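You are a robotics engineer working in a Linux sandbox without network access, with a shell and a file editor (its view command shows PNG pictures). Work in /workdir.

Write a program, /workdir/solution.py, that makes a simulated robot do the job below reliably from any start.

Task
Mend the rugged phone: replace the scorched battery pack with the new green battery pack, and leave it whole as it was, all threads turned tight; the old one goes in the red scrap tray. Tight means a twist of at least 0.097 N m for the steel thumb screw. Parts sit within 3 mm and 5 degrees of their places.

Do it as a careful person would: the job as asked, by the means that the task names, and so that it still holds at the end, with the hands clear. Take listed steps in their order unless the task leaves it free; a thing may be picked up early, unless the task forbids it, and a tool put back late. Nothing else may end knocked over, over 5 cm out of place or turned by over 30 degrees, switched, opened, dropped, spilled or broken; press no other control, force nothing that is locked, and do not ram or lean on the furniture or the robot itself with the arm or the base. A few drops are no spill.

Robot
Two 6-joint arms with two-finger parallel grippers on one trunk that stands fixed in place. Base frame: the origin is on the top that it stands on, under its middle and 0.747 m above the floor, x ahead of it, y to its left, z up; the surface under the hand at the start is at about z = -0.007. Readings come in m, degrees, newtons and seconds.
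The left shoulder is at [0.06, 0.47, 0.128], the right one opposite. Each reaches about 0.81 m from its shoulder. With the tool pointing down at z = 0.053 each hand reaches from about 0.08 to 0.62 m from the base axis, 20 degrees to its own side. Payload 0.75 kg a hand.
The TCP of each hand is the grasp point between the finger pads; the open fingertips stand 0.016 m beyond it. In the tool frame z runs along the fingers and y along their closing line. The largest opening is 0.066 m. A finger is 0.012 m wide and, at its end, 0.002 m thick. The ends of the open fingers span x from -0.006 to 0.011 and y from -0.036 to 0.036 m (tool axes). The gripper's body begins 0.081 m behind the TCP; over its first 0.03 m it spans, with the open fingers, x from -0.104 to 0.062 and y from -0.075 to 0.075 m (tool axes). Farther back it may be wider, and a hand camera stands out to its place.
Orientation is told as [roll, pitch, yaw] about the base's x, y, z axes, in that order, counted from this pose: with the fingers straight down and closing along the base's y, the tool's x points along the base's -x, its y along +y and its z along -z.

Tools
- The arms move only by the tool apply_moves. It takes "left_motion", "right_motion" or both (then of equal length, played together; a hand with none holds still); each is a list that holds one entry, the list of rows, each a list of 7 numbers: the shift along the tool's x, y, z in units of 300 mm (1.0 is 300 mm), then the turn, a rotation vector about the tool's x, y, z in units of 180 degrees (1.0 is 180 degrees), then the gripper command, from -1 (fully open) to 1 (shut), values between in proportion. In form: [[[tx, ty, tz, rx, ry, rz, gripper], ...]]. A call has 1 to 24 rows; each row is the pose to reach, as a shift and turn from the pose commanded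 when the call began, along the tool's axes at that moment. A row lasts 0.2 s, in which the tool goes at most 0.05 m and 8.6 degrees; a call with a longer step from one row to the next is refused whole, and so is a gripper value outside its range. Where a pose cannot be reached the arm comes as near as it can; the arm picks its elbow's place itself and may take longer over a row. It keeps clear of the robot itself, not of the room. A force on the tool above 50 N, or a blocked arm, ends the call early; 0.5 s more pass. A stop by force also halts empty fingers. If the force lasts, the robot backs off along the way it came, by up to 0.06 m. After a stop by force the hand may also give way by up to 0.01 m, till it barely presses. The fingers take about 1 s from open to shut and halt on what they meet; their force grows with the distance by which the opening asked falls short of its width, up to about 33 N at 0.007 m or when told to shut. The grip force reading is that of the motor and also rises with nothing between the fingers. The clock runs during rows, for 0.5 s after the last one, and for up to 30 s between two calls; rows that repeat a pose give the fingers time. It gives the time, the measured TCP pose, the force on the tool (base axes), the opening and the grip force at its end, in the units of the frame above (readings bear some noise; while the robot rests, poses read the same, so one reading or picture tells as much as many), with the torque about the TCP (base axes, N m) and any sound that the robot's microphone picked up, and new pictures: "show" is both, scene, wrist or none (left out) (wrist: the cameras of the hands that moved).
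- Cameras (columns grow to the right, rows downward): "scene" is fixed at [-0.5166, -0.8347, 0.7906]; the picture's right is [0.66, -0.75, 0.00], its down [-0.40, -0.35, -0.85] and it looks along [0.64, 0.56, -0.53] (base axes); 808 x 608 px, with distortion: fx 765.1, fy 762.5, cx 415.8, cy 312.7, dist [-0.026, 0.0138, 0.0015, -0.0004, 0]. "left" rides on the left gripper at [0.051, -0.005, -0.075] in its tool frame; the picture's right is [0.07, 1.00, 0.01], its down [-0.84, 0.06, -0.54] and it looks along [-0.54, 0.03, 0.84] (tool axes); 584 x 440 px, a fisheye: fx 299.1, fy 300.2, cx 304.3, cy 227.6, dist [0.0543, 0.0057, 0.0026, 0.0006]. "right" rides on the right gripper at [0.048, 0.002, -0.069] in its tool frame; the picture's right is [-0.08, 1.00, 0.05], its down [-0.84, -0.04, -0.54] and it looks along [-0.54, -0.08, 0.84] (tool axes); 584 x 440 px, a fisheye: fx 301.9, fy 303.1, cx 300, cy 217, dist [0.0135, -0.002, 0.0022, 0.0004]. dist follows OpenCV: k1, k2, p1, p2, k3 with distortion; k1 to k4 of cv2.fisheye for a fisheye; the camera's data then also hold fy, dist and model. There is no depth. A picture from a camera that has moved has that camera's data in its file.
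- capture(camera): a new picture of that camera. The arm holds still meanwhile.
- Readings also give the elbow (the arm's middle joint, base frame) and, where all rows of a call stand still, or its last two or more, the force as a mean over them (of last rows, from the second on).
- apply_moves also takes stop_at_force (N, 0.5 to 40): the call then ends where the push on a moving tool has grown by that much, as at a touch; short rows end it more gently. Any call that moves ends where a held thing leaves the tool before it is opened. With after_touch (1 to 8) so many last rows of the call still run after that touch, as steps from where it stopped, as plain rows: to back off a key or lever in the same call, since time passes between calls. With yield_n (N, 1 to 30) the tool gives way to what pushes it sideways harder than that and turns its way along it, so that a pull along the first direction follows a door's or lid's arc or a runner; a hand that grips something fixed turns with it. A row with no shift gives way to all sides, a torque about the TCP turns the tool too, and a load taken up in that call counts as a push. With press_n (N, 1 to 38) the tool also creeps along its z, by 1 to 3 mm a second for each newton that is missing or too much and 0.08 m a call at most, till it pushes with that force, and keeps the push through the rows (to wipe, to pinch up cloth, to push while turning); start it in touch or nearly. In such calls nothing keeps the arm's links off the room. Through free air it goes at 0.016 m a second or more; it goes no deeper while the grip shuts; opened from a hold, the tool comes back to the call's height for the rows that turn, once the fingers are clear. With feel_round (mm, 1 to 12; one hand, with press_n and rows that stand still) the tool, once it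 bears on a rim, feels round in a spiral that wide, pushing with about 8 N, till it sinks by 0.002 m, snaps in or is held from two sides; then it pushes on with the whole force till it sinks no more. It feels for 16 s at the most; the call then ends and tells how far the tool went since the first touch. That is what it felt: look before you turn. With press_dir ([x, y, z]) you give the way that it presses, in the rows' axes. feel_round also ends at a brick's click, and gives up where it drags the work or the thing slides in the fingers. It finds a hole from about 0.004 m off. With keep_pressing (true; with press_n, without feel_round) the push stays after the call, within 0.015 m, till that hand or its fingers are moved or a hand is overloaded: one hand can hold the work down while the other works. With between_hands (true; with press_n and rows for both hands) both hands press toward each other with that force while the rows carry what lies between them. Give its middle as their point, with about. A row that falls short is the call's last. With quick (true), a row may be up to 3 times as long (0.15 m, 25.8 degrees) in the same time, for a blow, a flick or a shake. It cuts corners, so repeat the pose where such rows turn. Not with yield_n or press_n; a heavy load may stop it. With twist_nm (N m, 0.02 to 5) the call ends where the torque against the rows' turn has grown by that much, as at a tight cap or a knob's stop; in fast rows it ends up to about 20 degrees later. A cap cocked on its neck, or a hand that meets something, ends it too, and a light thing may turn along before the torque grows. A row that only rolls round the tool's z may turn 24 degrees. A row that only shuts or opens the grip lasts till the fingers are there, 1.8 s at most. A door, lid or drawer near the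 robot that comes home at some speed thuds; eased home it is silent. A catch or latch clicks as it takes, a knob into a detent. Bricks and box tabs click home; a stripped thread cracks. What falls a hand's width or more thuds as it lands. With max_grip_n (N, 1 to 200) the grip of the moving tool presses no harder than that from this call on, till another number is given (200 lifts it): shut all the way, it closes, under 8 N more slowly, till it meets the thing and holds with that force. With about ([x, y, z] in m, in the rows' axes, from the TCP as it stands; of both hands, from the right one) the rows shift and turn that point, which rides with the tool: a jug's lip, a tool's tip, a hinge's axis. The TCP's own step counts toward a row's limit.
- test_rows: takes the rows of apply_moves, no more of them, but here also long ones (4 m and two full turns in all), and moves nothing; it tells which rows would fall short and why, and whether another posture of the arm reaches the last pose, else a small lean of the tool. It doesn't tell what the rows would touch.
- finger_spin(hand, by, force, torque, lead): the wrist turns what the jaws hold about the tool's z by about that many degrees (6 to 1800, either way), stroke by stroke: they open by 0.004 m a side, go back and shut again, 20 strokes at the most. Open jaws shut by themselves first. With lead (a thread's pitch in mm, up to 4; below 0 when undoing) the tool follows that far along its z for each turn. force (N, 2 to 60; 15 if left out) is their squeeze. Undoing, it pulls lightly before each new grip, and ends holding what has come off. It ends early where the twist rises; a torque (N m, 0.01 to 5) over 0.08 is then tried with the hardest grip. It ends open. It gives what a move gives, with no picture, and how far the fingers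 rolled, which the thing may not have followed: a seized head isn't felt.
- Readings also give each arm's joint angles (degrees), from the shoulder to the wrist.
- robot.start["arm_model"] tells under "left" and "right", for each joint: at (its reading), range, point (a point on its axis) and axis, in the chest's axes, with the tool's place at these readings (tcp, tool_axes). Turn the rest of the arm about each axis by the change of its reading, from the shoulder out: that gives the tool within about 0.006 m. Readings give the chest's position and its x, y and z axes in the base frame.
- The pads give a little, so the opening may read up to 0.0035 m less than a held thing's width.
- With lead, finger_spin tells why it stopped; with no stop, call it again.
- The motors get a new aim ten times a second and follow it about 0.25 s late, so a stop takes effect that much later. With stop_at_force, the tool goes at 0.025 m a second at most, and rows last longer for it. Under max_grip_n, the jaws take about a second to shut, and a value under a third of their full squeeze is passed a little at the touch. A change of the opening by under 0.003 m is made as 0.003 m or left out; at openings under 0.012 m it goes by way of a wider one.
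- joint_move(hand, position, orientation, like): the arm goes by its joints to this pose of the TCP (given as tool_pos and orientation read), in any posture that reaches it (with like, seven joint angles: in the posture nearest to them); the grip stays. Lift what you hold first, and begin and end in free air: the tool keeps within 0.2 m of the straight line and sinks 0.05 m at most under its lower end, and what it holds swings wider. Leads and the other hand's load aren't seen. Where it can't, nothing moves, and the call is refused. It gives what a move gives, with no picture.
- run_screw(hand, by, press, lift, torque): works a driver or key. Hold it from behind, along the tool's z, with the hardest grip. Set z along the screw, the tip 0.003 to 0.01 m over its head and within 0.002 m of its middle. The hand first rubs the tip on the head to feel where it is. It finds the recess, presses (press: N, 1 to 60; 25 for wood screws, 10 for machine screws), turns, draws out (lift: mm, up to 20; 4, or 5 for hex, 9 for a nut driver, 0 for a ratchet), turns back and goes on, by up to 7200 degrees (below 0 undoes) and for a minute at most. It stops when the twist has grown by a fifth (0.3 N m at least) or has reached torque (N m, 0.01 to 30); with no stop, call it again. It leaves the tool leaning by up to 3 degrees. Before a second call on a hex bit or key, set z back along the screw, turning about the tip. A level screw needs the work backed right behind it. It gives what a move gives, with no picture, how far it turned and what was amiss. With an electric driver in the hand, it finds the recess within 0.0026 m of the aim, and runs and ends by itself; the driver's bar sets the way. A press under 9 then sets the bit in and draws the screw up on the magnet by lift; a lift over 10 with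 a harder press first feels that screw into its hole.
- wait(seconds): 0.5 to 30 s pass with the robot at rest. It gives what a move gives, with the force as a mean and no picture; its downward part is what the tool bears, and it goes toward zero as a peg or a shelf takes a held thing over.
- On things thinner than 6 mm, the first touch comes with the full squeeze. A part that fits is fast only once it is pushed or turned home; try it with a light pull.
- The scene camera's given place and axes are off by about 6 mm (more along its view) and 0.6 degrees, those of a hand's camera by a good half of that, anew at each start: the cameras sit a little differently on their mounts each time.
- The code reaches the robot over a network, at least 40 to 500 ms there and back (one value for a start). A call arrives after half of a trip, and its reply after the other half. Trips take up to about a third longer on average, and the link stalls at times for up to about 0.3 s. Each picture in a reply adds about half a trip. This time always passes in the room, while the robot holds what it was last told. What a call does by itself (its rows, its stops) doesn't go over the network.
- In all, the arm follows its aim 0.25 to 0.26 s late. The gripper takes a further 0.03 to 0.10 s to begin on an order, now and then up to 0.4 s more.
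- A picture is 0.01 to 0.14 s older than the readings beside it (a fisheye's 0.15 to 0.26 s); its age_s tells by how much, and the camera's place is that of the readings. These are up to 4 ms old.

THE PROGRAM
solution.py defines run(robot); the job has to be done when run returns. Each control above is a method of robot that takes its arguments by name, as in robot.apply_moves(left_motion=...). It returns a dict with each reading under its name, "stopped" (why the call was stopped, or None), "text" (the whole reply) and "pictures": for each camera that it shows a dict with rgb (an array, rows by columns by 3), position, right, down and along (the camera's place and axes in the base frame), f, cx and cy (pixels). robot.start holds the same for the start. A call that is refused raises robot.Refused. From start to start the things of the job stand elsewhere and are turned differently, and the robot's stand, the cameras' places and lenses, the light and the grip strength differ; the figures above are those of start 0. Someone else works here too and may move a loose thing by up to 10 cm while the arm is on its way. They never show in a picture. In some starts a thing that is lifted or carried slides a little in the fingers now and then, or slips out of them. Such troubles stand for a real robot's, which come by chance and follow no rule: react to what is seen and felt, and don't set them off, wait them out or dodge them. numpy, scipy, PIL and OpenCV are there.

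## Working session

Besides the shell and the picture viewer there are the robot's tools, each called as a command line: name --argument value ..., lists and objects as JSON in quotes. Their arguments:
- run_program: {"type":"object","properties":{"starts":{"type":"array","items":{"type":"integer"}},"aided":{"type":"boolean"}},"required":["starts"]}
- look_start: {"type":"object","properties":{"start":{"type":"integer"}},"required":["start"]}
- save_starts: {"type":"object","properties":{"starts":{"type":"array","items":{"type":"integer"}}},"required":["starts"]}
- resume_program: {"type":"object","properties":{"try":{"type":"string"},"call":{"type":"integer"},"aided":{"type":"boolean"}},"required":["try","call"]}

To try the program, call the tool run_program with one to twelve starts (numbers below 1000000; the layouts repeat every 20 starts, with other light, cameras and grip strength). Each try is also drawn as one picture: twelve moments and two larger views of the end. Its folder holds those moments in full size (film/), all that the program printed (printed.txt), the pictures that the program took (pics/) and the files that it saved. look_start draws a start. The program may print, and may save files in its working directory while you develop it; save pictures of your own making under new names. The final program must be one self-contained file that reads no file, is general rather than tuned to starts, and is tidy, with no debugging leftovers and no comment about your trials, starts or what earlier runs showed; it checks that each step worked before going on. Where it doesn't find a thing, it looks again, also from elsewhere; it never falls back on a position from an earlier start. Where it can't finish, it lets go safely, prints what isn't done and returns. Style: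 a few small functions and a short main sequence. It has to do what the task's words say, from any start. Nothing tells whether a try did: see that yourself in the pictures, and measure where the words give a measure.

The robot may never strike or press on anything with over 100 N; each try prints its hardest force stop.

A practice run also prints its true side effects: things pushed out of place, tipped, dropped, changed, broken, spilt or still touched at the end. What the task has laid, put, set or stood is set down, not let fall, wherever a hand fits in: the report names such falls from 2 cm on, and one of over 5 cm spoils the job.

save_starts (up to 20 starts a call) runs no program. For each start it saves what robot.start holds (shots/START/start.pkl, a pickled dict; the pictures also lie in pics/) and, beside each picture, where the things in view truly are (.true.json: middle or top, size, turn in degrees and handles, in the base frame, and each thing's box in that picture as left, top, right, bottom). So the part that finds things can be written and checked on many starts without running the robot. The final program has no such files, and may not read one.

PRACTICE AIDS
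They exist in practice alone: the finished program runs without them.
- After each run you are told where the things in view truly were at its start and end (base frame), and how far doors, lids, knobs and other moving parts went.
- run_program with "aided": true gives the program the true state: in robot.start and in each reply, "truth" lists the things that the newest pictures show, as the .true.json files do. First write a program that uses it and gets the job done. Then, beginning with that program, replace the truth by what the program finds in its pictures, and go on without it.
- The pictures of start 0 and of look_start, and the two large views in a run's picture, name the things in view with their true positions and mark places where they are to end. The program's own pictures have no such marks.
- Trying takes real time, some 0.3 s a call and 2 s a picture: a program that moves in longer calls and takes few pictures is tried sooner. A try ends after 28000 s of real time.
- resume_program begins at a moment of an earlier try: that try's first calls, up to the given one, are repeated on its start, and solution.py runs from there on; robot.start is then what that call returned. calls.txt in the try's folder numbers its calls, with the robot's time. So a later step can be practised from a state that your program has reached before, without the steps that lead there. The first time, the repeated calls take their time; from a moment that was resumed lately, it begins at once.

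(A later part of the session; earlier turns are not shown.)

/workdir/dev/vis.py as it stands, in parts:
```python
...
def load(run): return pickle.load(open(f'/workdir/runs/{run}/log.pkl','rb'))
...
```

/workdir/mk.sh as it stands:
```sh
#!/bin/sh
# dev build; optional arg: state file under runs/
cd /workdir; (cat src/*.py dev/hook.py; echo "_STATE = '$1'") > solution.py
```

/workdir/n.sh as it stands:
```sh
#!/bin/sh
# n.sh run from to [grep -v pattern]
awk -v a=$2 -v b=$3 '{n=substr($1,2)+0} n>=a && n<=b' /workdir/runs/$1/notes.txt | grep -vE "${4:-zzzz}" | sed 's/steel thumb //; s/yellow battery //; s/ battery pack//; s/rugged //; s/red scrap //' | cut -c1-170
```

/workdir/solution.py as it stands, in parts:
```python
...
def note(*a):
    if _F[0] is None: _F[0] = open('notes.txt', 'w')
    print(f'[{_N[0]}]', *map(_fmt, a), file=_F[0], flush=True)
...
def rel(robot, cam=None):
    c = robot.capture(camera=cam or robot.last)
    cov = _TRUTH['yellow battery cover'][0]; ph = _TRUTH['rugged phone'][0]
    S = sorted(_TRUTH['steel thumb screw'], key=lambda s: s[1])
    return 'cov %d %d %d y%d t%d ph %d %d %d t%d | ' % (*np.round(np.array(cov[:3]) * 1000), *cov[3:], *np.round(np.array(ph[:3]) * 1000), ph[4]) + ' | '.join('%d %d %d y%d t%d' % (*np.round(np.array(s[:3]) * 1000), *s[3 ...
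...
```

```bash
cd /workdir && cat src/40_job.py
```

```text
# ---------------------------------------------------------------- finding things

class Bench:
    """The two arms and what is known of the things on the table."""

    def __init__(self, robot):
        readings = dict(robot.start)
        self.left, self.right = self.arms = [Arm(robot, side, readings) for side in ("left", "right")]
        self.cover = Part("cover", (128, 58, 11), "yellow", warmth,
                          stripes=np.arange(-3, 4) * 9.35, bite=7, proud=11, entry=8)
        self.new = Part("new pack", (75.6, 47.7, 12), "green", greenness, bite=5, proud=8, entry=4)
        self.old = Part("scorched pack", (75.6, 47.7, 12), "brown", brownness, bite=5, proud=8)
        self.tray = Part("scrap tray", (136, 95, 28), "red")
        self.troubles = (Trouble, robot.Refused)
        self.table, self.phone = -0.005, None


def nearest(bench, pose):
    return min(bench.arms, key=lambda arm: arm.distance(pose))


def go(bench, arm, goal):
    """Bring a hand to a pose, over the things on the table and with the other arm out of the way."""
    for mover, pose in [(other, other.rest) for other in bench.arms if other is not arm] + [(arm, goal)]:
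        if mover is arm or not within(mover.pose(), pose, spread(30, 20)):
            mover.travel(pose, bench.table + (0.05 if mover.load else 0.075))


def look_from(bench, arm, pose):
    go(bench, arm, arm.drawn_in(pose))
    return arm.look()


def lookout(arm, x, y):
    return level(x, y * arm.sign, arm.rest[2, 3], yaw_of(arm.rest))


def search(bench, part, height, arms):
    """Look over the table from one place after another till the part shows."""
    yaw = 90 * DEG if part.pose is None else yaw_of(part.pose)
    guess = level(z=bench.table + height, yaw=yaw)
    for x, ys in ((0.25, (0.25, 0.13, 0.36, 0.03)), (0.15, (0.07, 0.2)), (0.28, (0.46,))):
        for arm in arms:
            if any(part.see(look_from(bench, arm, lookout(arm, x, y)), guess, radius=1) for y in ys):
                return
    raise Trouble(f"the {part.name} is nowhere to be seen")


def see_near(bench, part, view, guess):
    """Look for a part from close by, where its label can be read too."""
    found = part.see(view, guess)
    if found and part is bench.new:
        part.pose = label_forward(view, part.pose, part.scale)
    return found


def locate(bench, part):
    """Look at a part from right above it; follow it or search for it if it has moved."""
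    for _ in range(5):
        arm, before = nearest(bench, part.pose), part.pose
        facing = min(flat(before), flat(before) @ level(yaw=np.pi),
                     key=lambda pose: abs(wrap(yaw_of(pose) - yaw_of(arm.rest) * 1.2)))
        view = look_from(bench, arm, facing @ level(-0.015, 0, 0.1))
        if not see_near(bench, part, view, before):
            search(bench, part, part.size[2], sorted(bench.arms, key=lambda other: other is not arm))
        elif norm((part.pose - before)[:2, 3]) < 0.03:
            return view
    raise Trouble(f"the {part.name} cannot be made out")


def fit_joints(bench, sights):
    """Joint errors and the cover's pose and size from (arm, joints, cover before the camera) sights."""
    def misfit(guess):
        cover, scale, zeros = level(*guess[:4]), guess[4], dict(zip(bench.arms, guess[5:].reshape(2, 6)))
        misses = [six_of(inv(cover) @ arm.chain(joints + zeros[arm])[0] @ arm.eye
                         @ frame(seen[:3, :3], seen[:3, 3] * scale)) / spread(0.8, 0.25)
                  for arm, joints, seen in sights]
        usual = np.tile([0.8, 0.3, 0.4, 2, 1.5, 2], 2) * DEG
        return np.r_[np.ravel(misses), guess[5:] / usual, (scale - 1) / 0.05]

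    cover = bench.cover
    start = np.r_[cover.pose[:3, 3], yaw_of(cover.pose), cover.scale, bench.left.zero, bench.right.zero]
    best = least_squares(misfit, start, loss="soft_l1", f_scale=2).x
    cover.pose, (bench.left.zero, bench.right.zero) = level(*best[:4]), best[5:].reshape(2, 6)
    cover.scale = bench.new.scale = bench.old.scale = best[4]
    note("cal", cover.pose, cover.scale, bench.left.zero / DEG, bench.right.zero / DEG, np.std(misfit(best)))


def calibrate(bench):
    """Look at the cover with both hands from several sides, to learn where the hands truly are."""
    cover, sights = bench.cover, []
    for arm in sorted(bench.arms, key=lambda arm: arm.distance(cover.pose)):
        count = len(sights)
        for x, y, z, turn in ((0, 0, 0.13, 0), (0, -0.03, 0.1, 20), (0, 0.03, 0.1, -20),
                              (0, 0, 0.04, 0), (-0.05, 0, 0.045, 0)):
            middle = level(*cover.pose[:3, 3], arm.bearing(cover.pose) - 10 * DEG * arm.sign)
            view = look_from(bench, arm, middle @ level(x, y, z, turn * DEG))
            if cover.see(view, cover.pose):
                seen = inv(view.pose) @ cover.pose
                sights.append((arm, arm.joints(), frame(seen[:3, :3], seen[:3, 3] / cover.scale)))
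                fit_joints(bench, sights)
        if len(sights) < count + 2:
            raise Trouble(f"the {arm.side} hand does not see the cover well enough")
    bench.phone = above(cover.pose, -cover.size[2])
    bench.table = bench.phone[2, 3] - 0.022 * cover.scale
    for part in (cover, bench.new, bench.old, bench.tray):  # the leaflet behind shows their likenesses
        part.farthest = bench.phone[0, 3] + 0.11


def measure_phone(bench, view, tilt):
    edges = scaled(PHONE_EDGES, bench.cover.scale)
    return fit_edges([(view, warmth(view.rgb), edges)], bench.phone, spread(5, (tilt, tilt, 2)), 5 * MM)


def see_phone(bench, view):
    pose, share = measure_phone(bench, view, 0.5)
    note("phone", pose, share)
    if share < 0.5:
        raise Trouble("the phone is not in its place")
    bench.phone = pose


def learn_marks(bench, arm, hover):
    """Edges of the phone and its holder, by which a hand at this pose over it can steer when loaded."""
    for height in (0.035, 0):
        see_phone(bench, look_from(bench, arm, above(flat(bench.phone) @ hover, height)))
    arm.settle(flat(bench.phone) @ hover, MM)
    view = arm.look()
    see_phone(bench, view)
    points = (grid(-0.085, 0.11, -0.06, 0.06, 0.3 * MM) - [0, 0, 0.004]) * bench.cover.scale
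    return [(tone, learn_edges(view, tone(view.rgb), bench.phone, points)) for tone in (brightness, warmth)]


def ways(bench, part, pose, reach=REACH):
    """The (arm, turn) pairs with which a hand has room to hold the part at this pose, best first."""
    def roomy(arm, hand):
        body = carry(hand, [(0.105, 0, 0), (-0.08, 0, 0), (0, 0.08, 0), (0, -0.08, 0)])
        at_leaflet = hand[0, 0] > 0.8 and hand[0, 3] > bench.phone[0, 3] - 0.01
        at_pole = norm(body[:, :2], axis=1).min() < 0.045
        return arm.distance(hand) < reach and abs(arm.swivel(hand)) < 160 * DEG and not (at_leaflet or at_pole)

    pairs = [(arm, turn) for arm in bench.arms for turn in (0, np.pi) if roomy(arm, part.grasp(pose, turn))]
    return sorted(pairs, key=lambda way: (way[0].distance(pose), abs(way[0].swivel(part.grasp(pose, way[1])))))


def free_place(bench, arm, part, wish, yaws, suits):
    """A pose for the part on bare table, as near to the wished point as suits."""
    step = 4 * MM
    points = grid(0, 0.44, wish[1] - 0.3, wish[1] + 0.3, step) + [0, 0, bench.table]
    bare = np.any([bare_table(look_from(bench, arm, lookout(arm, 0.2, y)), points) for y in (0.26, 0.14, 0.02)], 0)
    bare &= points[..., 0] < bench.phone[0, 3] + 0.05
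    half = np.array([part.size[0] / 2 + 0.012, WIDE / 2 + 0.018])
    footprints = [np.float32(np.all(patch(norm(half), step, yaw) < half, -1)) for yaw in yaws]
    clutter = np.array([1 - cv2.filter2D(np.float32(bare), -1, footprint / footprint.sum(),
                                         borderType=cv2.BORDER_CONSTANT) for footprint in footprints])
    cost = 10 * clutter + norm(points[..., :2] - wish, axis=-1)
    keep(bare)
    for index in sorted(zip(*np.nonzero(clutter < 0.04)), key=lambda index: cost[index]):
        place = level(*points[index[1:]] + [0, 0, part.size[2]], yaws[index[0]])
        if suits(place):
            note("place", part.name, place, clutter[index])
            return place
    raise Trouble(f"there is no free place for the {part.name}")


# ---------------------------------------------------------------- handling parts

def pick(bench, arm, part, turn):
    """Take a part across its width, looking at it all the way down, and lift it clear."""
    def grasp():
        before = part.pose
        if not (see_near(bench, part, arm.look(), before) and within(part.pose, before, spread(15, 12))):
            raise Trouble(f"the {part.name} has moved")
        return part.grasp(part.pose if tilt_of(part.pose) > 4 * DEG else flat(part.pose), turn)

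    go(bench, arm, above(part.grasp(flat(part.pose), turn), 0.04))
    arm.jaws(part.size[1] + 0.01)
    arm.glide(grasp() @ level(z=part.bite + 6 * MM), pace=0.008)
    for _ in range(4):
        goal = grasp()
        if within(arm.pose(), goal, spread((1.5, 0.8, 20), (3, 3, 1.5))):
            break
        arm.settle(goal @ level(z=part.bite + 4 * MM))
    if arm.lower(goal) > 1.5 * MM:
        arm.jaws(part.size[1] + 3 * MM)
        arm.lower(goal)
    goal = grasp()
    note("grasp", inv(goal) @ arm.pose())
    if not within(arm.pose(), above(goal, -1.5 * MM), spread((6, 5, 4), 6)):
        raise Trouble(f"the fingers did not get round the {part.name}")
    if abs(arm.jaws(0) + 2 * MM - part.size[1]) > 4 * MM:
        raise Trouble(f"the fingers did not get hold of the {part.name}")
    arm.load, arm.hold, arm.source = part, inv(part.grasp(np.eye(4), turn)), flat(part.pose)
    lift(bench, arm)
    truth("picked")


def lift(bench, arm):
    """Raise the held part a little. If the phone hangs on it, set it back and undo the screws more."""
    def phone_heights():
        phone, _ = measure_phone(bench, check_hold(arm), 3)
        return carry(phone, [(SCREW_X, 0, 0), (-SCREW_X, 0, 0)])[:, 2]

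    start, part = arm.pose(), arm.load
    before = phone_heights() if is_on_phone(bench, part) else None
    for height in (6.5, 7.5, 8.5):
        if (arm.pose() - start)[2, 3] < 7 * MM:
            arm.nudge(start, max(height * MM - (arm.pose() - start)[2, 3], 1.5 * MM))
    if before is not None:
        rise = phone_heights() - before
        note("lift", (arm.pose() - start)[2, 3], rise / MM)
        if rise.max() > 1.7 * MM:
            arm.lower(start)
            release(arm)
            for end in (-1, 1) if part is bench.cover else ():
                undo_screw(bench, end, 3)
            raise Trouble(f"the phone still hung on the {part.name}")
    arm.glide(above(start, 0.012), pace=3 * MM)


def is_on_phone(bench, part):
    return within(flat(part.pose), bench.phone, spread((110, 60, 60), 360))


def check_hold(arm):
    """Look how the part lies in the fingers now. Gives the view, with the part masked."""
    view, hand, part = arm.look(), arm.pose(), arm.load
    if arm.read("finger_gap") < part.size[1] - 8 * MM:
        raise Trouble(f"the {part.name} slipped out")
    if part.see(view, hand @ arm.hold) and norm((part.pose - hand)[:3, 3]) < 0.04:
        arm.hold = inv(hand) @ part.pose
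    note("hold", arm.hold)
    view.hide(part.corners(hand @ arm.hold))
    return view


def release(arm):
    part = arm.load
    part.pose, arm.load = arm.pose() @ arm.hold, None
    arm.jaws(part.size[1] + 7 * MM)
    arm.glide(above(arm.pose(), 0.035), pace=5 * MM)
    arm.jaws(WIDE)
    truth("released")


def set_down(bench, arm, place):
    go(bench, arm, above(place, 0.036) @ inv(arm.hold))
    check_hold(arm)
    goal = place @ inv(arm.hold)
    arm.glide(above(goal, 0.015), pace=6 * MM)
    if arm.lower(goal, 6 * MM) > 10 * MM:
        raise Trouble(f"something lies under the {arm.load.name}")
    release(arm)


def insert(bench, arm, marks):
    """Line the held part up over its seat in the phone and lower it; lift it again if it catches."""
    part = arm.load
    hover = part.entry + 4 * MM

    def aim():
        view = check_hold(arm)
        sets = [(view, tone(view.rgb), edges) for tone, edges in marks]
        phone, share = fit_edges(sets, bench.phone, spread(3, (0.5, 0.5, 1)), 3 * MM)
        if share > 0.4:
            bench.phone = phone
        note("aim", inv(part.seat(bench.phone)) @ arm.pose() @ arm.hold, share)
        return part.seat(bench.phone) @ inv(arm.hold)

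    go(bench, arm, above(part.seat(bench.phone), hover + 6 * MM) @ inv(arm.hold))
    for _ in range(6):
        for _ in range(8):
            goal = aim()
            if within(arm.pose(), above(goal, hover), spread((0.6, 0.6, 2), (1.5, 1.5, 0.8))):
                break
            arm.settle(above(goal, hover), tries=3)
        finger_room = max(0, (bench.phone - goal)[2, 3])
        arm.lower(above(goal, finger_room))
        goal = aim()
        truth("lowered")
        if (arm.pose() - goal)[2, 3] < max(0.42 * part.entry, finger_room + MM):
            return release(arm)
        lift(bench, arm)
    raise Trouble(f"the {part.name} does not go into its seat")


def bring_near(bench, part, wanted):
    """One of the wanted ways to take the part; if need be it is first laid where there is one."""
    def fitting(pose, *reach):
        return [way for way in wanted if way in ways(bench, part, pose, *reach)]

    in_the_way = part is not bench.old and is_on_phone(bench, part)
    if in_the_way or not fitting(part.pose):
        if not ways(bench, part, part.pose, REACH + 0.01):
            raise Trouble(f"no hand reaches the {part.name}")
        arm, turn = ways(bench, part, part.pose, REACH + 0.01)[0]
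        place = free_place(bench, arm, part, (0.19, 0), np.arange(12) * 30 * DEG, lambda pose: (
            (arm, turn) in ways(bench, part, pose, REACH - 0.02)
            and all(fitting(pose @ level(yaw=slant * DEG), REACH - 0.02) for slant in (-12, 12))))
        pick(bench, arm, part, turn)
        set_down(bench, arm, place)
        locate(bench, part)
    if not fitting(part.pose):
        raise Trouble(f"the {part.name} does not lie within reach")
    return fitting(part.pose)[0]


def is_seated(bench, part):
    view = locate(bench, part)
    if not within(part.pose, part.seat(bench.phone), spread(12, 12)):
        return False
    view.hide(part.corners(part.pose))
    see_phone(bench, view)
    note("seated?", inv(part.seat(bench.phone)) @ part.pose)
    return within(part.pose, part.seat(bench.phone), spread((2.5, 2.5, 2.2), (1.8, 1.8, 3)))


def let_go(bench):
    """Put back what a hand still holds, open the fingers and raise both hands."""
    for arm in bench.arms:
        if arm.load and arm.jaws(0) > arm.load.size[1] - 8 * MM:
            try:
                set_down(bench, arm, arm.source)
            except bench.troubles:
                arm.lower(above(arm.pose(), bench.table - arm.pose()[2, 3]))
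                release(arm)
        if arm.load:
            fallen = flat(arm.pose() @ arm.hold)
            arm.load.pose, arm.load = above(fallen, bench.table + 0.02 - fallen[2, 3]), None
        if arm.opening == 0:
            arm.jaws(arm.read("finger_gap") + 0.012)
        if arm.pose()[2, 3] < bench.table + 0.07:
            arm.glide(above(arm.pose(), bench.table + 0.075 - arm.pose()[2, 3]), pace=6 * MM)
        arm.jaws(WIDE)


# ---------------------------------------------------------------- screws

SWEEP = 160 * DEG
TWIST = 0.11


def straddle(arm, head):
    arm.jaws(0.03)
    arm.settle(above(head, 0.015), MM)
    if arm.lower(head) > 4 * MM:
        raise Trouble("the fingers did not get round the screw")


def reach_screw(bench, end):
    """Put the nearer hand's open fingers round a screw, centred first if it sits off its hole."""
    cover = bench.cover
    arm = nearest(bench, cover.pose @ level(end * SCREW_X))
    offset = level(end * SCREW_X * cover.scale, yaw=np.pi * (arm is bench.left))
    for _ in range(4):
        for height in (0.048, 0.021):
            view = look_from(bench, arm, above(flat(cover.pose) @ offset, height))
            if not cover.see(view, cover.pose):
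                raise Trouble("the cover cannot be made out")
        hole = flat(cover.pose @ offset)
        head, shift = above(hole, 3.3 * MM), find_head(view, hole, cover.scale)
        if abs(shift[1]) < 2.5 * MM and norm(shift) < 4 * MM:
            straddle(arm, head)
            return arm, head
        straddle(arm, head @ level(*shift))
        arm.jaws(0)
        for across in np.linspace(shift[1], -4 * MM * np.sign(shift[1]), 5)[1:]:
            arm.nudge(head @ level(y=across))
        arm.jaws(0.03)
        leave_screw(arm)
    raise Trouble("a screw does not sit in its hole")


def leave_screw(arm):
    arm.glide(above(arm.pose(), 0.04), pace=8 * MM)
    arm.jaws(WIDE)
    truth("left screw")


def grip_screw(arm, head, swivel):
    arm.roll(swivel - arm.swivel(arm.pose()), pace=22 * DEG)
    arm.settle(level(*head[:3, 3], arm.bearing(head) + swivel), MM, 6)
    if not 0.011 < arm.jaws(0) < 0.021:
        raise Trouble("the fingers did not get hold of the screw")


def stroke(arm, head, sense, run_up=0.0):
    """One turn of the wrist: sense 1 undoes, -1 does up. Gives the angle up to a stop by twist."""
    start = -SWEEP * (sense + arm.sign) / 2
    grip_screw(arm, head, start + sense * run_up)
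    if run_up:
        arm.nudge(arm.pose(), -MM, touching=True)  # a screw that is lifted drops back into its thread
        arm.roll(-sense * run_up)
    turned = np.inf
    if arm.roll(sense * SWEEP, twist_nm=TWIST):
        turned = abs(arm.swivel(arm.pose()) - start)
        arm.roll(sense * 12 * DEG, pace=5 * DEG)
    note("stroke", sense, turned / DEG, inv(head) @ arm.pose(), arm.read("torque")[2], arm.read("finger_gap"))
    arm.jaws(0.03)
    return turned


def wind(arm, head, sense, strokes):
    """Turn a screw stroke by stroke; True if it comes to a stop that holds in a fresh grip too."""
    return any(stroke(arm, head, sense) < np.inf and stroke(arm, head, sense) < 40 * DEG
               for _ in range(strokes))


def undo_screw(bench, end, strokes=17):
    """Turn a screw out of its thread, and to and fro over the thread's start, where it may hang."""
    arm, head = reach_screw(bench, end)
    wind(arm, head, 1, strokes)
    if all(stroke(arm, head, 1, run_up=105 * DEG) < np.inf for _ in range(3)):
        raise Trouble("a screw does not come free")
    leave_screw(arm)


def start_screw(bench, end):
    arm, head = reach_screw(bench, end)
    wind(arm, head, -1, 7)
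    leave_screw(arm)


def tighten_screw(bench, end):
    arm, head = reach_screw(bench, end)
    if not wind(arm, head, -1, 22):
        raise Trouble("a screw does not get tight")
    leave_screw(arm)


# ---------------------------------------------------------------- the job

def find_things(bench):
    for arm in bench.arms:
        for y in (0.36, 0.28, 0.2):
            go(bench, arm, lookout(arm, 0.21, y))
            if arm.find_own_fingers():
                break
    search(bench, bench.cover, 0.033, [bench.right, bench.left])
    calibrate(bench)
    search(bench, bench.new, bench.new.size[2], [bench.left, bench.right])
    search(bench, bench.tray, bench.tray.size[2], [bench.right, bench.left])


def take_cover_off(bench):
    cover = bench.cover
    locate(bench, cover)
    if cover.pose[2, 3] > bench.table + cover.size[2] + 8 * MM:
        arm, turn = ways(bench, cover, cover.pose, REACH + 0.01)[0]
        wish = bench.phone[:2, 3] + [-0.14, 0.12 * arm.sign]
        place = free_place(bench, arm, cover, wish, [yaw_of(bench.phone)],
                           lambda pose: (arm, turn) in ways(bench, cover, pose, REACH - 0.03))
        pick(bench, arm, cover, turn)
        set_down(bench, arm, place)


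def is_scrapped(bench):
    locate(bench, bench.tray)
    locate(bench, bench.old)
    note("scrapped?", inv(bench.tray.pose) @ bench.old.pose)
    return within(flat(bench.old.pose), bench.tray.pose, spread((40, 22, 40), 360))


def scrap_old_pack(bench):
    old, tray = bench.old, bench.tray
    if old.pose is None:
        old.pose = old.seat(bench.phone)
    if is_scrapped(bench):
        return
    arm, turn = bring_near(bench, old, [(nearest(bench, tray.pose), turn) for turn in (0, np.pi)])
    pick(bench, arm, old, turn)
    for _ in range(3):
        before = tray.pose
        go(bench, arm, before @ level(-0.02, 0, 0.025))
        if not tray.see(check_hold(arm), before, least=0.1):
            raise Trouble("the scrap tray has moved")
        if within(tray.pose, before, spread(30, 15)):
            tray.pose = before
            break
    set_down(bench, arm, tray.pose @ level(z=4 * MM + old.size[2] - tray.size[2], yaw=turn))
    if not is_scrapped(bench):
        raise Trouble("the scorched pack is not in the tray")


def fit(bench, part):
    if is_seated(bench, part):
        return
    arm, turn = bring_near(bench, part, ways(bench, part, part.seat(bench.phone)))
    marks = learn_marks(bench, arm, part.grasp(part.seat(level(z=part.entry + 4 * MM)), turn))
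    pick(bench, arm, part, turn)
    insert(bench, arm, marks)
    if not is_seated(bench, part):
        raise Trouble(f"the {part.name} does not sit right")


def put_cover_on(bench):
    if not is_seated(bench, bench.cover):
        take_cover_off(bench)
        fit(bench, bench.new)
        fit(bench, bench.cover)


def check_cover(bench):
    if not is_seated(bench, bench.cover):
        raise Trouble("the cover does not sit right")


STEPS = {"find the things": find_things,
         "undo the right screw": lambda bench: undo_screw(bench, -1),
         "undo the left screw": lambda bench: undo_screw(bench, 1),
         "take the cover off": take_cover_off,
         "put the scorched pack in the tray": scrap_old_pack,
         "fit the new pack": lambda bench: fit(bench, bench.new),
         "put the cover on": put_cover_on,
         "start the right screw": lambda bench: start_screw(bench, -1),
         "tighten the left screw": lambda bench: tighten_screw(bench, 1),
         "tighten the right screw": lambda bench: tighten_screw(bench, -1),
         "check the cover": check_cover}


def attempt(bench, step, tries=8):
    """Do a step; after trouble let go and begin it anew."""
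    for count in range(tries):
        try:
            if count:
                let_go(bench)
            step(bench)
            return True
        except bench.troubles as trouble:
            print("Trouble:", trouble)
            note("TROUBLE", trouble)
            truth("trouble")
    return False


def withdraw(bench):
    let_go(bench)
    go(bench, bench.left, bench.left.rest)


def run(robot):
    bench, undone = Bench(robot), list(STEPS)
    bench, undone = resume(robot, bench, undone)
    while undone and attempt(bench, STEPS[undone[0]]):
        undone.pop(0)
        checkpoint(bench, undone)
    attempt(bench, withdraw, 3)
    print("Not done: " + ", ".join(undone) if undone else "The phone is mended.")
```

resume_program --try "031_start206" --call 427 --aided true

```text
start 206: the program ran to its end; ended at 729 s after 10 calls; force stops 0; side effects: mend cover is still touched; picture: runs/032_start206/film.png
truly, at the start (base frame, m): new green battery pack middle [0.101, 0.222, 0.005], turned 63.0 degrees; yellow battery cover middle [0.299, -0.01, 0.027], turned -84.0 degrees; steel thumb screw middle [0.293, 0.046, 0.032], turned 139.0 degrees; steel thumb screw middle [0.305, -0.066, 0.031], turned -5.0 degrees; red scrap tray top [0.294, -0.252, 0.002], turned -71.0 degrees; rugged phone middle [0.298, 0.003, 0.014], turned -84.0 degrees; red scrap tray middle [0.294, -0.252, 0.012], turned -71.0 degrees; leaflet middle [0.521, -0.068, 0.124], turned -77.0 degrees
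truly, at the end (base frame, m): new green battery pack middle [0.3, -0.01, 0.024], turned -84.0 degrees; yellow battery cover middle [0.3, -0.009, 0.03], turned -84.0 degrees; steel thumb screw middle [0.293, 0.046, 0.034], turned 26.0 degrees; steel thumb screw middle [0.305, -0.066, 0.035], turned -122.0 degrees; scorched battery pack middle [0.295, -0.252, 0.008], turned -70.0 degrees; red scrap tray top [0.294, -0.252, 0.002], turned -71.0 degrees; rugged phone middle [0.298, 0.002, 0.014], turned -84.0 degrees; leaflet middle [0.521, -0.068, 0.124], turned -77.0 degrees; screenless blue phone middle [0.241, 0.522, 0.022], turned -46.0 degrees; red scrap tray middle [0.294, -0.252, 0.012], turned -71.0 degrees; ribbed parts rest middle [0.275, 0.555, 0.008], turned -46.0 degrees; new white screen middle [0.306, 0.585, 0.019], turned -46.0 degrees; red press pad middle [0.075, 0.677, 0.003], turned -122.0 degrees
```

```bash
cd /workdir && cat runs/032_start206/notes.txt; ./n.sh 031_start206 405 440; sed -n 420,440p runs/031_start206/calls.txt | cut -c1-200
```

```text
[1] cov 299 -11 39 y-84 t0 ph 298 2 14 t0 | 306 -68 43 y-124 t0 | 292 44 42 y26 t0
[3] [0.2992, -0.0148, 0.0524] [0.2993, -0.0149, 0.0529] [0.9, 0.0, 0.3] cov 300 -10 37 y-84 t0 ph 298 2 14 t0 | 306 -67 40 y-124 t0 | 293 45 40 y26 t0
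[5] [0.2994, -0.0143, 0.0502] [0.2989, -0.0153, 0.0476] [1.2, 4.2, 7.6] cov 300 -9 35 y-84 t1 ph 298 2 14 t0 | 306 -66 39 y-124 t1 | 293 46 38 y26 t1
[7] [0.2994, -0.0145, 0.0453] [0.2992, -0.0146, 0.0442] [0.1, 0.9, 2.9] cov 300 -9 30 y-84 t2 ph 298 2 14 t0 | 305 -66 36 y-122 t2 | 293 46 34 y26 t0
[9] [0.2996, -0.0143, 0.0451] [0.2993, -0.0151, 0.0428] [0.7, 0.2, 4.7] cov 300 -9 30 y-84 t2 ph 298 2 14 t0 | 305 -66 35 y-122 t2 | 293 46 34 y26 t0
[10]    TRUE end new green battery pack [(0.3, -0.01, 0.024, -84.0, 0)]
[10]    TRUE end yellow battery cover [(0.3, -0.009, 0.03, -84.0, 2)]
[10]    TRUE end steel thumb screw [(0.293, 0.046, 0.034, 26.0, 0), (0.305, -0.066, 0.035, -122.0, 2)]
[10]    TRUE end rugged phone [(0.298, 0.002, 0.014, -84.0, 0)]
[10]    TRUE end red scrap tray [(0.294, -0.252, 0.012, -71.0, 0)]
[405] see cover <161.0 -132.5 8.8|-0.2 -0.2 95.9> score 0.8025 share 0.9835
[406]   lower <-0.3 0.4 8.2|0.1 0.4 -0.0> [0.1, 0.8, 2.3]
[407]   lower <0.5 0.1 4.5|0.1 0.3 -0.0> [0.7, 0.7, 2.6]
[408]   lower <-0.2 0.5 0.1|0.1 0.3 -0.1> [0.4, 0.2, 2.8]
[409] see cover <161.0 -132.3 9.2|-0.2 -0.2 95.9> score 0.7881 share 0.9828
[409] grasp <-0.4 0.5 -0.3|0.1 0.3 -0.0>
[414]    TRUE picked cover [(0.159, -0.127, 0.017, -84.0, 0)]
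[414]    TRUE picked screw [(0.152, -0.072, 0.019, 26.0, 0), (0.165, -0.184, 0.019, -124.0, 0)]
[417] see cover <299.0 -14.1 46.5|0.5 0.0 95.8> score 0.7518 share 0.9696
[417] hold <0.3 -0.1 7.4|-0.3 -0.6 0.1>
[417] aim <0.3 2.4 12.9|0.0 0.1 -0.3> 0.9471
[421] see cover <301.9 -12.8 44.4|-0.2 0.1 96.1> score 0.7489 share 0.9477
[421] hold <0.3 -0.0 7.5|-0.3 -0.5 0.1>
[421] aim <1.4 -0.9 11.3|-0.2 0.3 0.3> 0.9092
[425] see cover <301.4 -13.5 44.0|-0.2 -0.2 95.7> score 0.7481 share 0.9521
[425] hold <0.3 -0.0 7.5|-0.3 -0.5 0.0>
[425] aim <0.6 -0.2 10.6|-0.4 -0.1 -0.2> 0.9146
[428] see cover <300.9 -14.4 45.5|0.2 0.2 96.0> score 0.7547 share 0.9739
[428] hold <0.2 0.0 7.6|-0.2 -0.3 0.1>
[428] aim <-0.2 0.6 12.1|-0.1 0.3 0.1> 0.9208
[429]   lower <0.4 -0.2 10.6|-0.2 0.0 0.1> [-0.1, 0.4, 2.3]
[430]   lower <0.1 0.2 5.3|-0.3 0.0 0.0> [0.0, 0.3, 0.6]
[431]   lower <0.9 -0.1 1.9|-0.3 -0.1 -0.0> [-0.5, 0.5, 2.4]
[432]   lower <0.4 -0.1 0.5|-0.3 -0.1 -0.0> [1.4, 2.3, 4.0]
[433] see cover <301.5 -13.7 33.8|-0.2 -0.4 95.8> score 0.7344 share 0.9738
[433] hold <0.2 -0.0 7.5|-0.3 -0.6 0.0>
[433] aim <0.8 -0.0 0.7|-0.6 0.1 -0.3> 0.6395
[433]    TRUE lowered new green [(0.299, -0.009, 0.024, -84.0, 0)]
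[433]    TRUE lowered cover [(0.299, -0.01, 0.028, -84.0, 0)]
[433]    TRUE lowered screw [(0.293, 0.046, 0.034, 24.0, 0), (0.28, -0.064, 0.042, -152.0, 90)]
[433]    TRUE lowered phone [(0.297, 0.003, 0.014, -84.0, 0)]
[437]    TRUE released cover [(0.299, -0.01, 0.027, -84.0, 0)]
[437]    TRUE released screw [(0.293, 0.046, 0.034, 24.0, 0), (0.28, -0.063, 0.042, -151.0, 90)]
[440] see cover <301.4 -13.8 33.3|0.0 0.2 95.9> score 0.6944 share 0.97
[440] phone <300.8 -13.9 21.3|0.3 -0.2 95.9> 0.992
[440] seated? <0.1 -0.6 0.3|-0.2 0.4 -0.0>
[440] === next ['start the right screw'] t 736.7
420 716.9 s apply_moves
421 717.0 s capture
422 718.6 s apply_moves
423 719.6 s apply_moves
424 720.8 s apply_moves
425 720.9 s capture
426 722.5 s apply_moves
427 723.7 s apply_moves
428 723.8 s capture
429 725.4 s apply_moves
430 726.5 s apply_moves
431 727.7 s apply_moves
432 728.9 s apply_moves
433 729.0 s capture
434 730.6 s apply_moves
435 733.0 s apply_moves
436 734.0 s apply_moves
437 734.1 s capture
438 735.3 s apply_moves
439 736.7 s apply_moves
440 736.8 s capture
```

```bash
cd /workdir && cat > dev/x.py <<'E'


def _run(robot):
    _, log = pickle.load(open('/workdir/runs/031_start206/log.pkl', 'rb'))
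    for n, kw, o in log[427:430]:
        r = getattr(robot, n)(**kw)
        note(n, r.get('right_tool_pos'), o.get('right_tool_pos'), r.get('right_contact_force'))
    note(rel(robot, 'right'))
    note(rel(robot, 'right'))
E
./mk.sh; cat dev/x.py >> solution.py
```

```text
(no output)
```

resume_program --try "031_start206" --call 427 --aided true

```text
start 206: the program ran to its end; ended at 727 s after 6 calls; force stops 0; side effects: mend cover is still touched; picture: runs/033_start206/film.png
truly, at the start (base frame, m): new green battery pack middle [0.101, 0.222, 0.005], turned 63.0 degrees; yellow battery cover middle [0.299, -0.01, 0.027], turned -84.0 degrees; steel thumb screw middle [0.293, 0.046, 0.032], turned 139.0 degrees; steel thumb screw middle [0.305, -0.066, 0.031], turned -5.0 degrees; red scrap tray top [0.294, -0.252, 0.002], turned -71.0 degrees; rugged phone middle [0.298, 0.003, 0.014], turned -84.0 degrees; red scrap tray middle [0.294, -0.252, 0.012], turned -71.0 degrees; leaflet middle [0.521, -0.068, 0.124], turned -77.0 degrees
truly, at the end (base frame, m): new green battery pack middle [0.3, -0.011, 0.024], turned -84.0 degrees; yellow battery cover middle [0.3, -0.009, 0.035], turned -84.0 degrees; steel thumb screw middle [0.293, 0.046, 0.038], turned 26.0 degrees; steel thumb screw middle [0.306, -0.066, 0.039], turned -124.0 degrees; scorched battery pack middle [0.295, -0.252, 0.008], turned -70.0 degrees; red scrap tray top [0.294, -0.252, 0.002], turned -71.0 degrees; rugged phone middle [0.298, 0.002, 0.014], turned -84.0 degrees; leaflet middle [0.521, -0.068, 0.124], turned -77.0 degrees; screenless blue phone middle [0.241, 0.522, 0.022], turned -46.0 degrees; red scrap tray middle [0.294,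 -0.252, 0.012], turned -71.0 degrees; ribbed parts rest middle [0.275, 0.555, 0.008], turned -46.0 degrees; new white screen middle [0.306, 0.585, 0.019], turned -46.0 degrees; red press pad middle [0.075, 0.677, 0.003], turned -122.0 degrees
```

```bash
cd /workdir && cat runs/033_start206/notes.txt
```

```text
[1] capture None None None
[2] apply_moves [0.2992, -0.0148, 0.0524] [0.2993, -0.0149, 0.0529] [0.9, 0.0, 0.3]
[3] apply_moves [0.2995, -0.0143, 0.0505] [0.2989, -0.0153, 0.0476] [1.6, 4.7, 6.7]
[4] cov 300 -9 35 y-84 t1 ph 298 2 14 t0 | 306 -66 39 y-124 t1 | 293 46 38 y26 t1
[5] cov 300 -9 35 y-84 t1 ph 298 2 14 t0 | 306 -66 39 y-124 t1 | 293 46 38 y26 t1
[6]    TRUE end new green battery pack [(0.3, -0.011, 0.024, -84.0, 0)]
[6]    TRUE end yellow battery cover [(0.3, -0.009, 0.035, -84.0, 1)]
[6]    TRUE end steel thumb screw [(0.293, 0.046, 0.038, 26.0, 1), (0.306, -0.066, 0.039, -124.0, 1)]
[6]    TRUE end scorched battery pack [(0.295, -0.252, 0.008, -70.0, 0)]
[6]    TRUE end rugged phone [(0.298, 0.002, 0.014, -84.0, 0)]
[6]    TRUE end red scrap tray [(0.294, -0.252, 0.012, -71.0, 0)]
```

```bash
cd /workdir && cat > dev/x.py <<'E'


def _run(robot):
    note(robot.start.get('right_tool_pos'))
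    for _ in range(3): note(rel(robot, 'right'))
E
./mk.sh; cat dev/x.py >> solution.py
```

```text
(no output)
```

resume_program --try "031_start206" --call 430 --aided true

```text
start 206: the program ran to its end; ended at 727 s after 4 calls; force stops 0; side effects: mend cover is still touched; picture: runs/034_start206/film.png
truly, at the start (base frame, m): new green battery pack middle [0.101, 0.222, 0.005], turned 63.0 degrees; yellow battery cover middle [0.299, -0.01, 0.027], turned -84.0 degrees; steel thumb screw middle [0.293, 0.046, 0.032], turned 139.0 degrees; steel thumb screw middle [0.305, -0.066, 0.031], turned -5.0 degrees; red scrap tray top [0.294, -0.252, 0.002], turned -71.0 degrees; rugged phone middle [0.298, 0.003, 0.014], turned -84.0 degrees; red scrap tray middle [0.294, -0.252, 0.012], turned -71.0 degrees; leaflet middle [0.521, -0.068, 0.124], turned -77.0 degrees
truly, at the end (base frame, m): yellow battery cover middle [0.299, -0.01, 0.032], turned -84.0 degrees; steel thumb screw middle [0.293, 0.046, 0.036], turned 24.0 degrees; steel thumb screw middle [0.28, -0.064, 0.047], turned -152.0 degrees; scorched battery pack middle [0.295, -0.252, 0.008], turned -70.0 degrees; red scrap tray top [0.294, -0.252, 0.002], turned -71.0 degrees; rugged phone middle [0.297, 0.003, 0.014], turned -84.0 degrees; leaflet middle [0.521, -0.068, 0.124], turned -77.0 degrees; screenless blue phone middle [0.241, 0.522, 0.022], turned -46.0 degrees; red scrap tray middle [0.294, -0.252, 0.012], turned -71.0 degrees; ribbed parts rest middle [0.275, 0.555, 0.008], turned -46.0 degrees; new white screen middle [0.306, 0.585, 0.019], turned -46.0 degrees; red press pad middle [0.075, 0.677, 0.003], turned -122.0 degrees
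```

resume_program --try "031_start206" --call 431 --aided true

```text
start 206: the program ran to its end; ended at 728 s after 4 calls; force stops 0; side effects: mend cover is still touched; picture: runs/035_start206/film.png
truly, at the start (base frame, m): new green battery pack middle [0.101, 0.222, 0.005], turned 63.0 degrees; yellow battery cover middle [0.299, -0.01, 0.027], turned -84.0 degrees; steel thumb screw middle [0.293, 0.046, 0.032], turned 139.0 degrees; steel thumb screw middle [0.305, -0.066, 0.031], turned -5.0 degrees; red scrap tray top [0.294, -0.252, 0.002], turned -71.0 degrees; rugged phone middle [0.298, 0.003, 0.014], turned -84.0 degrees; red scrap tray middle [0.294, -0.252, 0.012], turned -71.0 degrees; leaflet middle [0.521, -0.068, 0.124], turned -77.0 degrees
truly, at the end (base frame, m): yellow battery cover middle [0.3, -0.01, 0.029], turned -84.0 degrees; steel thumb screw middle [0.293, 0.046, 0.034], turned 24.0 degrees; steel thumb screw middle [0.281, -0.063, 0.043], turned -152.0 degrees; scorched battery pack middle [0.295, -0.252, 0.008], turned -70.0 degrees; red scrap tray top [0.294, -0.252, 0.002], turned -71.0 degrees; rugged phone middle [0.297, 0.003, 0.014], turned -84.0 degrees; leaflet middle [0.521, -0.068, 0.124], turned -77.0 degrees; screenless blue phone middle [0.241, 0.522, 0.022], turned -46.0 degrees; red scrap tray middle [0.294, -0.252, 0.012], turned -71.0 degrees; ribbed parts rest middle [0.275, 0.555, 0.008], turned -46.0 degrees; new white screen middle [0.306, 0.585, 0.019], turned -46.0 degrees; red press pad middle [0.075, 0.677, 0.003], turned -122.0 degrees
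```

```bash
cd /workdir; cat runs/034_start206/notes.txt runs/035_start206/notes.txt
```

```text
[0] [0.2988, -0.0152, 0.0473]
[1] cov 299 -10 33 y-84 t0 ph 297 3 14 t0 | 281 -64 47 y-152 t90 | 293 46 36 y24 t0
[2] cov 299 -10 32 y-84 t0 ph 297 3 14 t0 | 279 -64 47 y-153 t90 | 293 46 36 y24 t0
[3] cov 299 -10 32 y-84 t0 ph 297 3 14 t0 | 280 -64 47 y-153 t90 | 293 46 36 y24 t0
[4]    TRUE end new green battery pack [(0.298, -0.009, 0.024, -84.0, 0)]
[4]    TRUE end yellow battery cover [(0.299, -0.01, 0.032, -84.0, 0)]
[4]    TRUE end steel thumb screw [(0.293, 0.046, 0.036, 24.0, 0), (0.28, -0.064, 0.047, -152.0, 90)]
[4]    TRUE end scorched battery pack [(0.295, -0.252, 0.008, -70.0, 0)]
[4]    TRUE end rugged phone [(0.297, 0.003, 0.014, -84.0, 0)]
[4]    TRUE end red scrap tray [(0.294, -0.252, 0.012, -71.0, 0)]
[0] [0.2993, -0.0146, 0.0438]
[1] cov 300 -10 29 y-84 t0 ph 297 3 14 t0 | 281 -63 43 y-152 t90 | 293 46 34 y24 t0
[2] cov 300 -10 29 y-84 t0 ph 297 3 14 t0 | 281 -63 43 y-152 t90 | 293 46 34 y24 t0
[3] cov 300 -10 29 y-84 t0 ph 297 3 14 t0 | 281 -63 43 y-152 t90 | 293 46 34 y24 t0
[4]    TRUE end new green battery pack [(0.299, -0.009, 0.024, -84.0, 0)]
[4]    TRUE end yellow battery cover [(0.3, -0.01, 0.029, -84.0, 0)]
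[4]    TRUE end steel thumb screw [(0.293, 0.046, 0.034, 24.0, 0), (0.281, -0.063, 0.043, -152.0, 90)]
[4]    TRUE end scorched battery pack [(0.295, -0.252, 0.008, -70.0, 0)]
[4]    TRUE end rugged phone [(0.297, 0.003, 0.014, -84.0, 0)]
[4]    TRUE end red scrap tray [(0.294, -0.252, 0.012, -71.0, 0)]
```

```bash
cd /workdir && ls runs/031_start206/*.pkl runs/031_start209/*.pkl runs/022_start6/*.pkl; grep -h "cal " runs/0{18,22,28,31}_start*/notes.txt -m10 /dev/null | awk 'NR%10==0' | cut -c1-60; for d in runs/0{18,22,28,31}_start*; do echo $d $(grep " cal " $d/notes.txt | tail -1 | cut -c1-60); done | head -40 > /tmp/a; cat /tmp/a | cut -c6-
```

```text
runs/022_start6/log.pkl
runs/022_start6/state140.pkl
runs/022_start6/state247.pkl
runs/022_start6/state288.pkl
runs/022_start6/state331.pkl
runs/022_start6/state384.pkl
runs/022_start6/state42.pkl
runs/022_start6/state539.pkl
runs/022_start6/views.pkl
runs/031_start206/log.pkl
runs/031_start206/state148.pkl
runs/031_start206/state246.pkl
runs/031_start206/state286.pkl
runs/031_start206/state331.pkl
runs/031_start206/state385.pkl
runs/031_start206/state42.pkl
runs/031_start206/state440.pkl
runs/031_start206/views.pkl
runs/031_start209/log.pkl
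runs/031_start209/state176.pkl
runs/031_start209/state279.pkl
runs/031_start209/state328.pkl
runs/031_start209/state411.pkl
runs/031_start209/state52.pkl
runs/031_start209/state555.pkl
runs/031_start209/state632.pkl
runs/031_start209/views.pkl
[38] cal <328.9 -177.2 24.2|0.0 0.0 85.3> 0.979 [-1.72 -0.38
[37] cal <342.6 -99.6 24.2|0.0 0.0 84.4> 1.026 [ 1.37  0.16 
[41] cal <362.0 -34.7 33.3|0.0 0.0 85.5> 1.052 [ 0.26  0.04 
[35] cal <297.1 -122.6 29.5|0.0 0.0 87.1> 0.9799 [ 0.07 -0.0
[38] cal <299.9 53.9 27.9|0.0 0.0 96.5> 0.9687 [-0.73 -0.19 
[41] cal <359.1 63.6 26.4|0.0 0.0 97.0> 0.9389 [-0.27  0.03 
[39] cal <238.8 -16.5 25.9|0.0 0.0 83.8> 1.084 [ 1.07  0.37 
[35] cal <247.5 -7.2 32.7|0.0 0.0 85.3> 1.013 [ 0.28 -0.01 -
[35] cal <332.2 -149.4 26.2|0.0 0.0 88.9> 0.9529 [ 1.12  0.2
[39] cal <373.3 -95.1 25.0|0.0 0.0 92.9> 0.982 [-0.17 -0.   
[37] cal <299.7 -13.6 32.6|0.0 0.0 95.9> 1.066 [-0.89 -0.11 
[35] cal <347.2 -23.8 32.0|0.0 0.0 87.4> 0.9955 [ 0.29  0.02
[38] cal <299.5 53.8 28.1|0.0 0.0 96.5> 0.9695 [-0.71 -0.18 
[39] cal <358.4 63.3 26.9|0.0 0.0 96.9> 0.9379 [-0.17 -0.   
[35] cal <278.1 -121.5 29.1|0.0 0.0 89.3> 1.036 [ 0.95  0.33
[38] cal <238.7 -16.5 26.3|0.0 0.0 83.8> 1.085 [ 1.06  0.3  
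[40] cal <329.3 61.4 25.9|0.0 0.0 86.1> 1.039 [ 1.16 -0.02  
[38] cal <340.2 -29.3 27.2|0.0 0.0 88.1> 0.9627 [-0.68 -0.01
[44] cal <365.7 44.2 26.6|0.0 0.0 84.3> 0.9407 [-0.32 -0.07 
[35] cal <325.0 -150.0 30.9|0.0 0.0 87.3> 0.9699 [-0.32 -0.0
[40] cal <236.7 -2.3 23.7|0.0 0.0 90.3> 0.9379 [ 0.19 -0.05 
[36] cal <256.6 -89.9 26.7|0.0 0.0 86.7> 1.026 [ 1.06 -0.07 
[40] cal <261.9 9.3 25.3|0.0 0.0 91.8> 1.078 [ 0.    0.01  0
[36] cal <332.9 -150.0 25.8|0.0 0.0 88.6> 0.9611 [ 0.96  0.1
[38] cal <330.0 -177.2 23.8|0.0 0.0 84.9> 0.9765 [-1.83 -0.3
[40] cal <297.9 -122.3 28.0|0.0 0.0 87.3> 0.9834 [-0.08 -0.0
[35] cal <332.6 -150.1 26.1|0.0 0.0 88.8> 0.9557 [ 0.97  0.1
[37] cal <300.6 -13.5 32.7|0.0 0.0 95.9> 1.069 [-0.94 -0.12 
[38] cal <300.3 53.2 28.2|0.0 0.0 96.1> 0.9704 [-0.85 -0.26 
[46] cal <359.3 63.6 27.2|0.0 0.0 96.9> 0.947 [-0.24 -0.01 -
[38] cal <343.7 -98.9 24.2|0.0 0.0 84.3> 1.025 [ 1.29  0.19 
[39] cal <366.3 44.5 28.2|0.0 0.0 83.9> 0.9419 [-0.34 -0.1  
[35] cal <324.4 -149.8 32.1|0.0 0.0 87.4> 0.9685 [-0.17 -0.1
[39] cal <260.3 9.7 25.9|0.0 0.0 91.7> 1.073 [ 0.37  0.09  0
018_start0 [38] cal <328.9 -177.2 24.2|0.0 0.0 85.3> 0.979 [-1.72 -0.38
018_start13 [37] cal <342.6 -99.6 24.2|0.0 0.0 84.4> 1.026 [ 1.37 0.16
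018_start2 [41] cal <362.0 -34.7 33.3|0.0 0.0 85.5> 1.052 [ 0.26 0.04
018_start3 [35] cal <297.1 -122.6 29.5|0.0 0.0 87.1> 0.9799 [ 0.07 -0.0
018_start8 [38] cal <299.9 53.9 27.9|0.0 0.0 96.5> 0.9687 [-0.73 -0.19
018_start9 [41] cal <359.1 63.6 26.4|0.0 0.0 97.0> 0.9389 [-0.27 0.03
022_start10 [39] cal <238.8 -16.5 25.9|0.0 0.0 83.8> 1.084 [ 1.07 0.37
022_start11 [35] cal <247.5 -7.2 32.7|0.0 0.0 85.3> 1.013 [ 0.28 -0.01 -
022_start4 [35] cal <332.2 -149.4 26.2|0.0 0.0 88.9> 0.9529 [ 1.12 0.2
022_start5 [39] cal <373.3 -95.1 25.0|0.0 0.0 92.9> 0.982 [-0.17 -0.
022_start6 [37] cal <299.7 -13.6 32.6|0.0 0.0 95.9> 1.066 [-0.89 -0.11
022_start7 [35] cal <347.2 -23.8 32.0|0.0 0.0 87.4> 0.9955 [ 0.29 0.02
022_start8 [38] cal <299.5 53.8 28.1|0.0 0.0 96.5> 0.9695 [-0.71 -0.18
022_start9 [39] cal <358.4 63.3 26.9|0.0 0.0 96.9> 0.9379 [-0.17 -0.
028_start1 [35] cal <278.1 -121.5 29.1|0.0 0.0 89.3> 1.036 [ 0.95 0.33
028_start10 [38] cal <238.7 -16.5 26.3|0.0 0.0 83.8> 1.085 [ 1.06 0.3
028_start12 [40] cal <329.3 61.4 25.9|0.0 0.0 86.1> 1.039 [ 1.16 -0.02
028_start14 [38] cal <340.2 -29.3 27.2|0.0 0.0 88.1> 0.9627 [-0.68 -0.01
028_start15 [44] cal <365.7 44.2 26.6|0.0 0.0 84.3> 0.9407 [-0.32 -0.07
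028_start16 [35] cal <325.0 -150.0 30.9|0.0 0.0 87.3> 0.9699 [-0.32 -0.0
028_start17 [40] cal <236.7 -2.3 23.7|0.0 0.0 90.3> 0.9379 [ 0.19 -0.05
028_start18 [36] cal <256.6 -89.9 26.7|0.0 0.0 86.7> 1.026 [ 1.06 -0.07
028_start19 [40] cal <261.9 9.3 25.3|0.0 0.0 91.8> 1.078 [ 0. 0.01 0
028_start4 [36] cal <332.9 -150.0 25.8|0.0 0.0 88.6> 0.9611 [ 0.96 0.1
031_start200 [38] cal <330.0 -177.2 23.8|0.0 0.0 84.9> 0.9765 [-1.83 -0.3
031_start203 [40] cal <297.9 -122.3 28.0|0.0 0.0 87.3> 0.9834 [-0.08 -0.0
031_start204 [35] cal <332.6 -150.1 26.1|0.0 0.0 88.8> 0.9557 [ 0.97 0.1
031_start206 [37] cal <300.6 -13.5 32.7|0.0 0.0 95.9> 1.069 [-0.94 -0.12
031_start208 [38] cal <300.3 53.2 28.2|0.0 0.0 96.1> 0.9704 [-0.85 -0.26
031_start209 [46] cal <359.3 63.6 27.2|0.0 0.0 96.9> 0.947 [-0.24 -0.01 -
031_start213 [38] cal <343.7 -98.9 24.2|0.0 0.0 84.3> 1.025 [ 1.29 0.19
031_start215 [39] cal <366.3 44.5 28.2|0.0 0.0 83.9> 0.9419 [-0.34 -0.1
031_start216 [35] cal <324.4 -149.8 32.1|0.0 0.0 87.4> 0.9685 [-0.17 -0.1
031_start219 [39] cal <260.3 9.7 25.9|0.0 0.0 91.7> 1.073 [ 0.37 0.09 0
```

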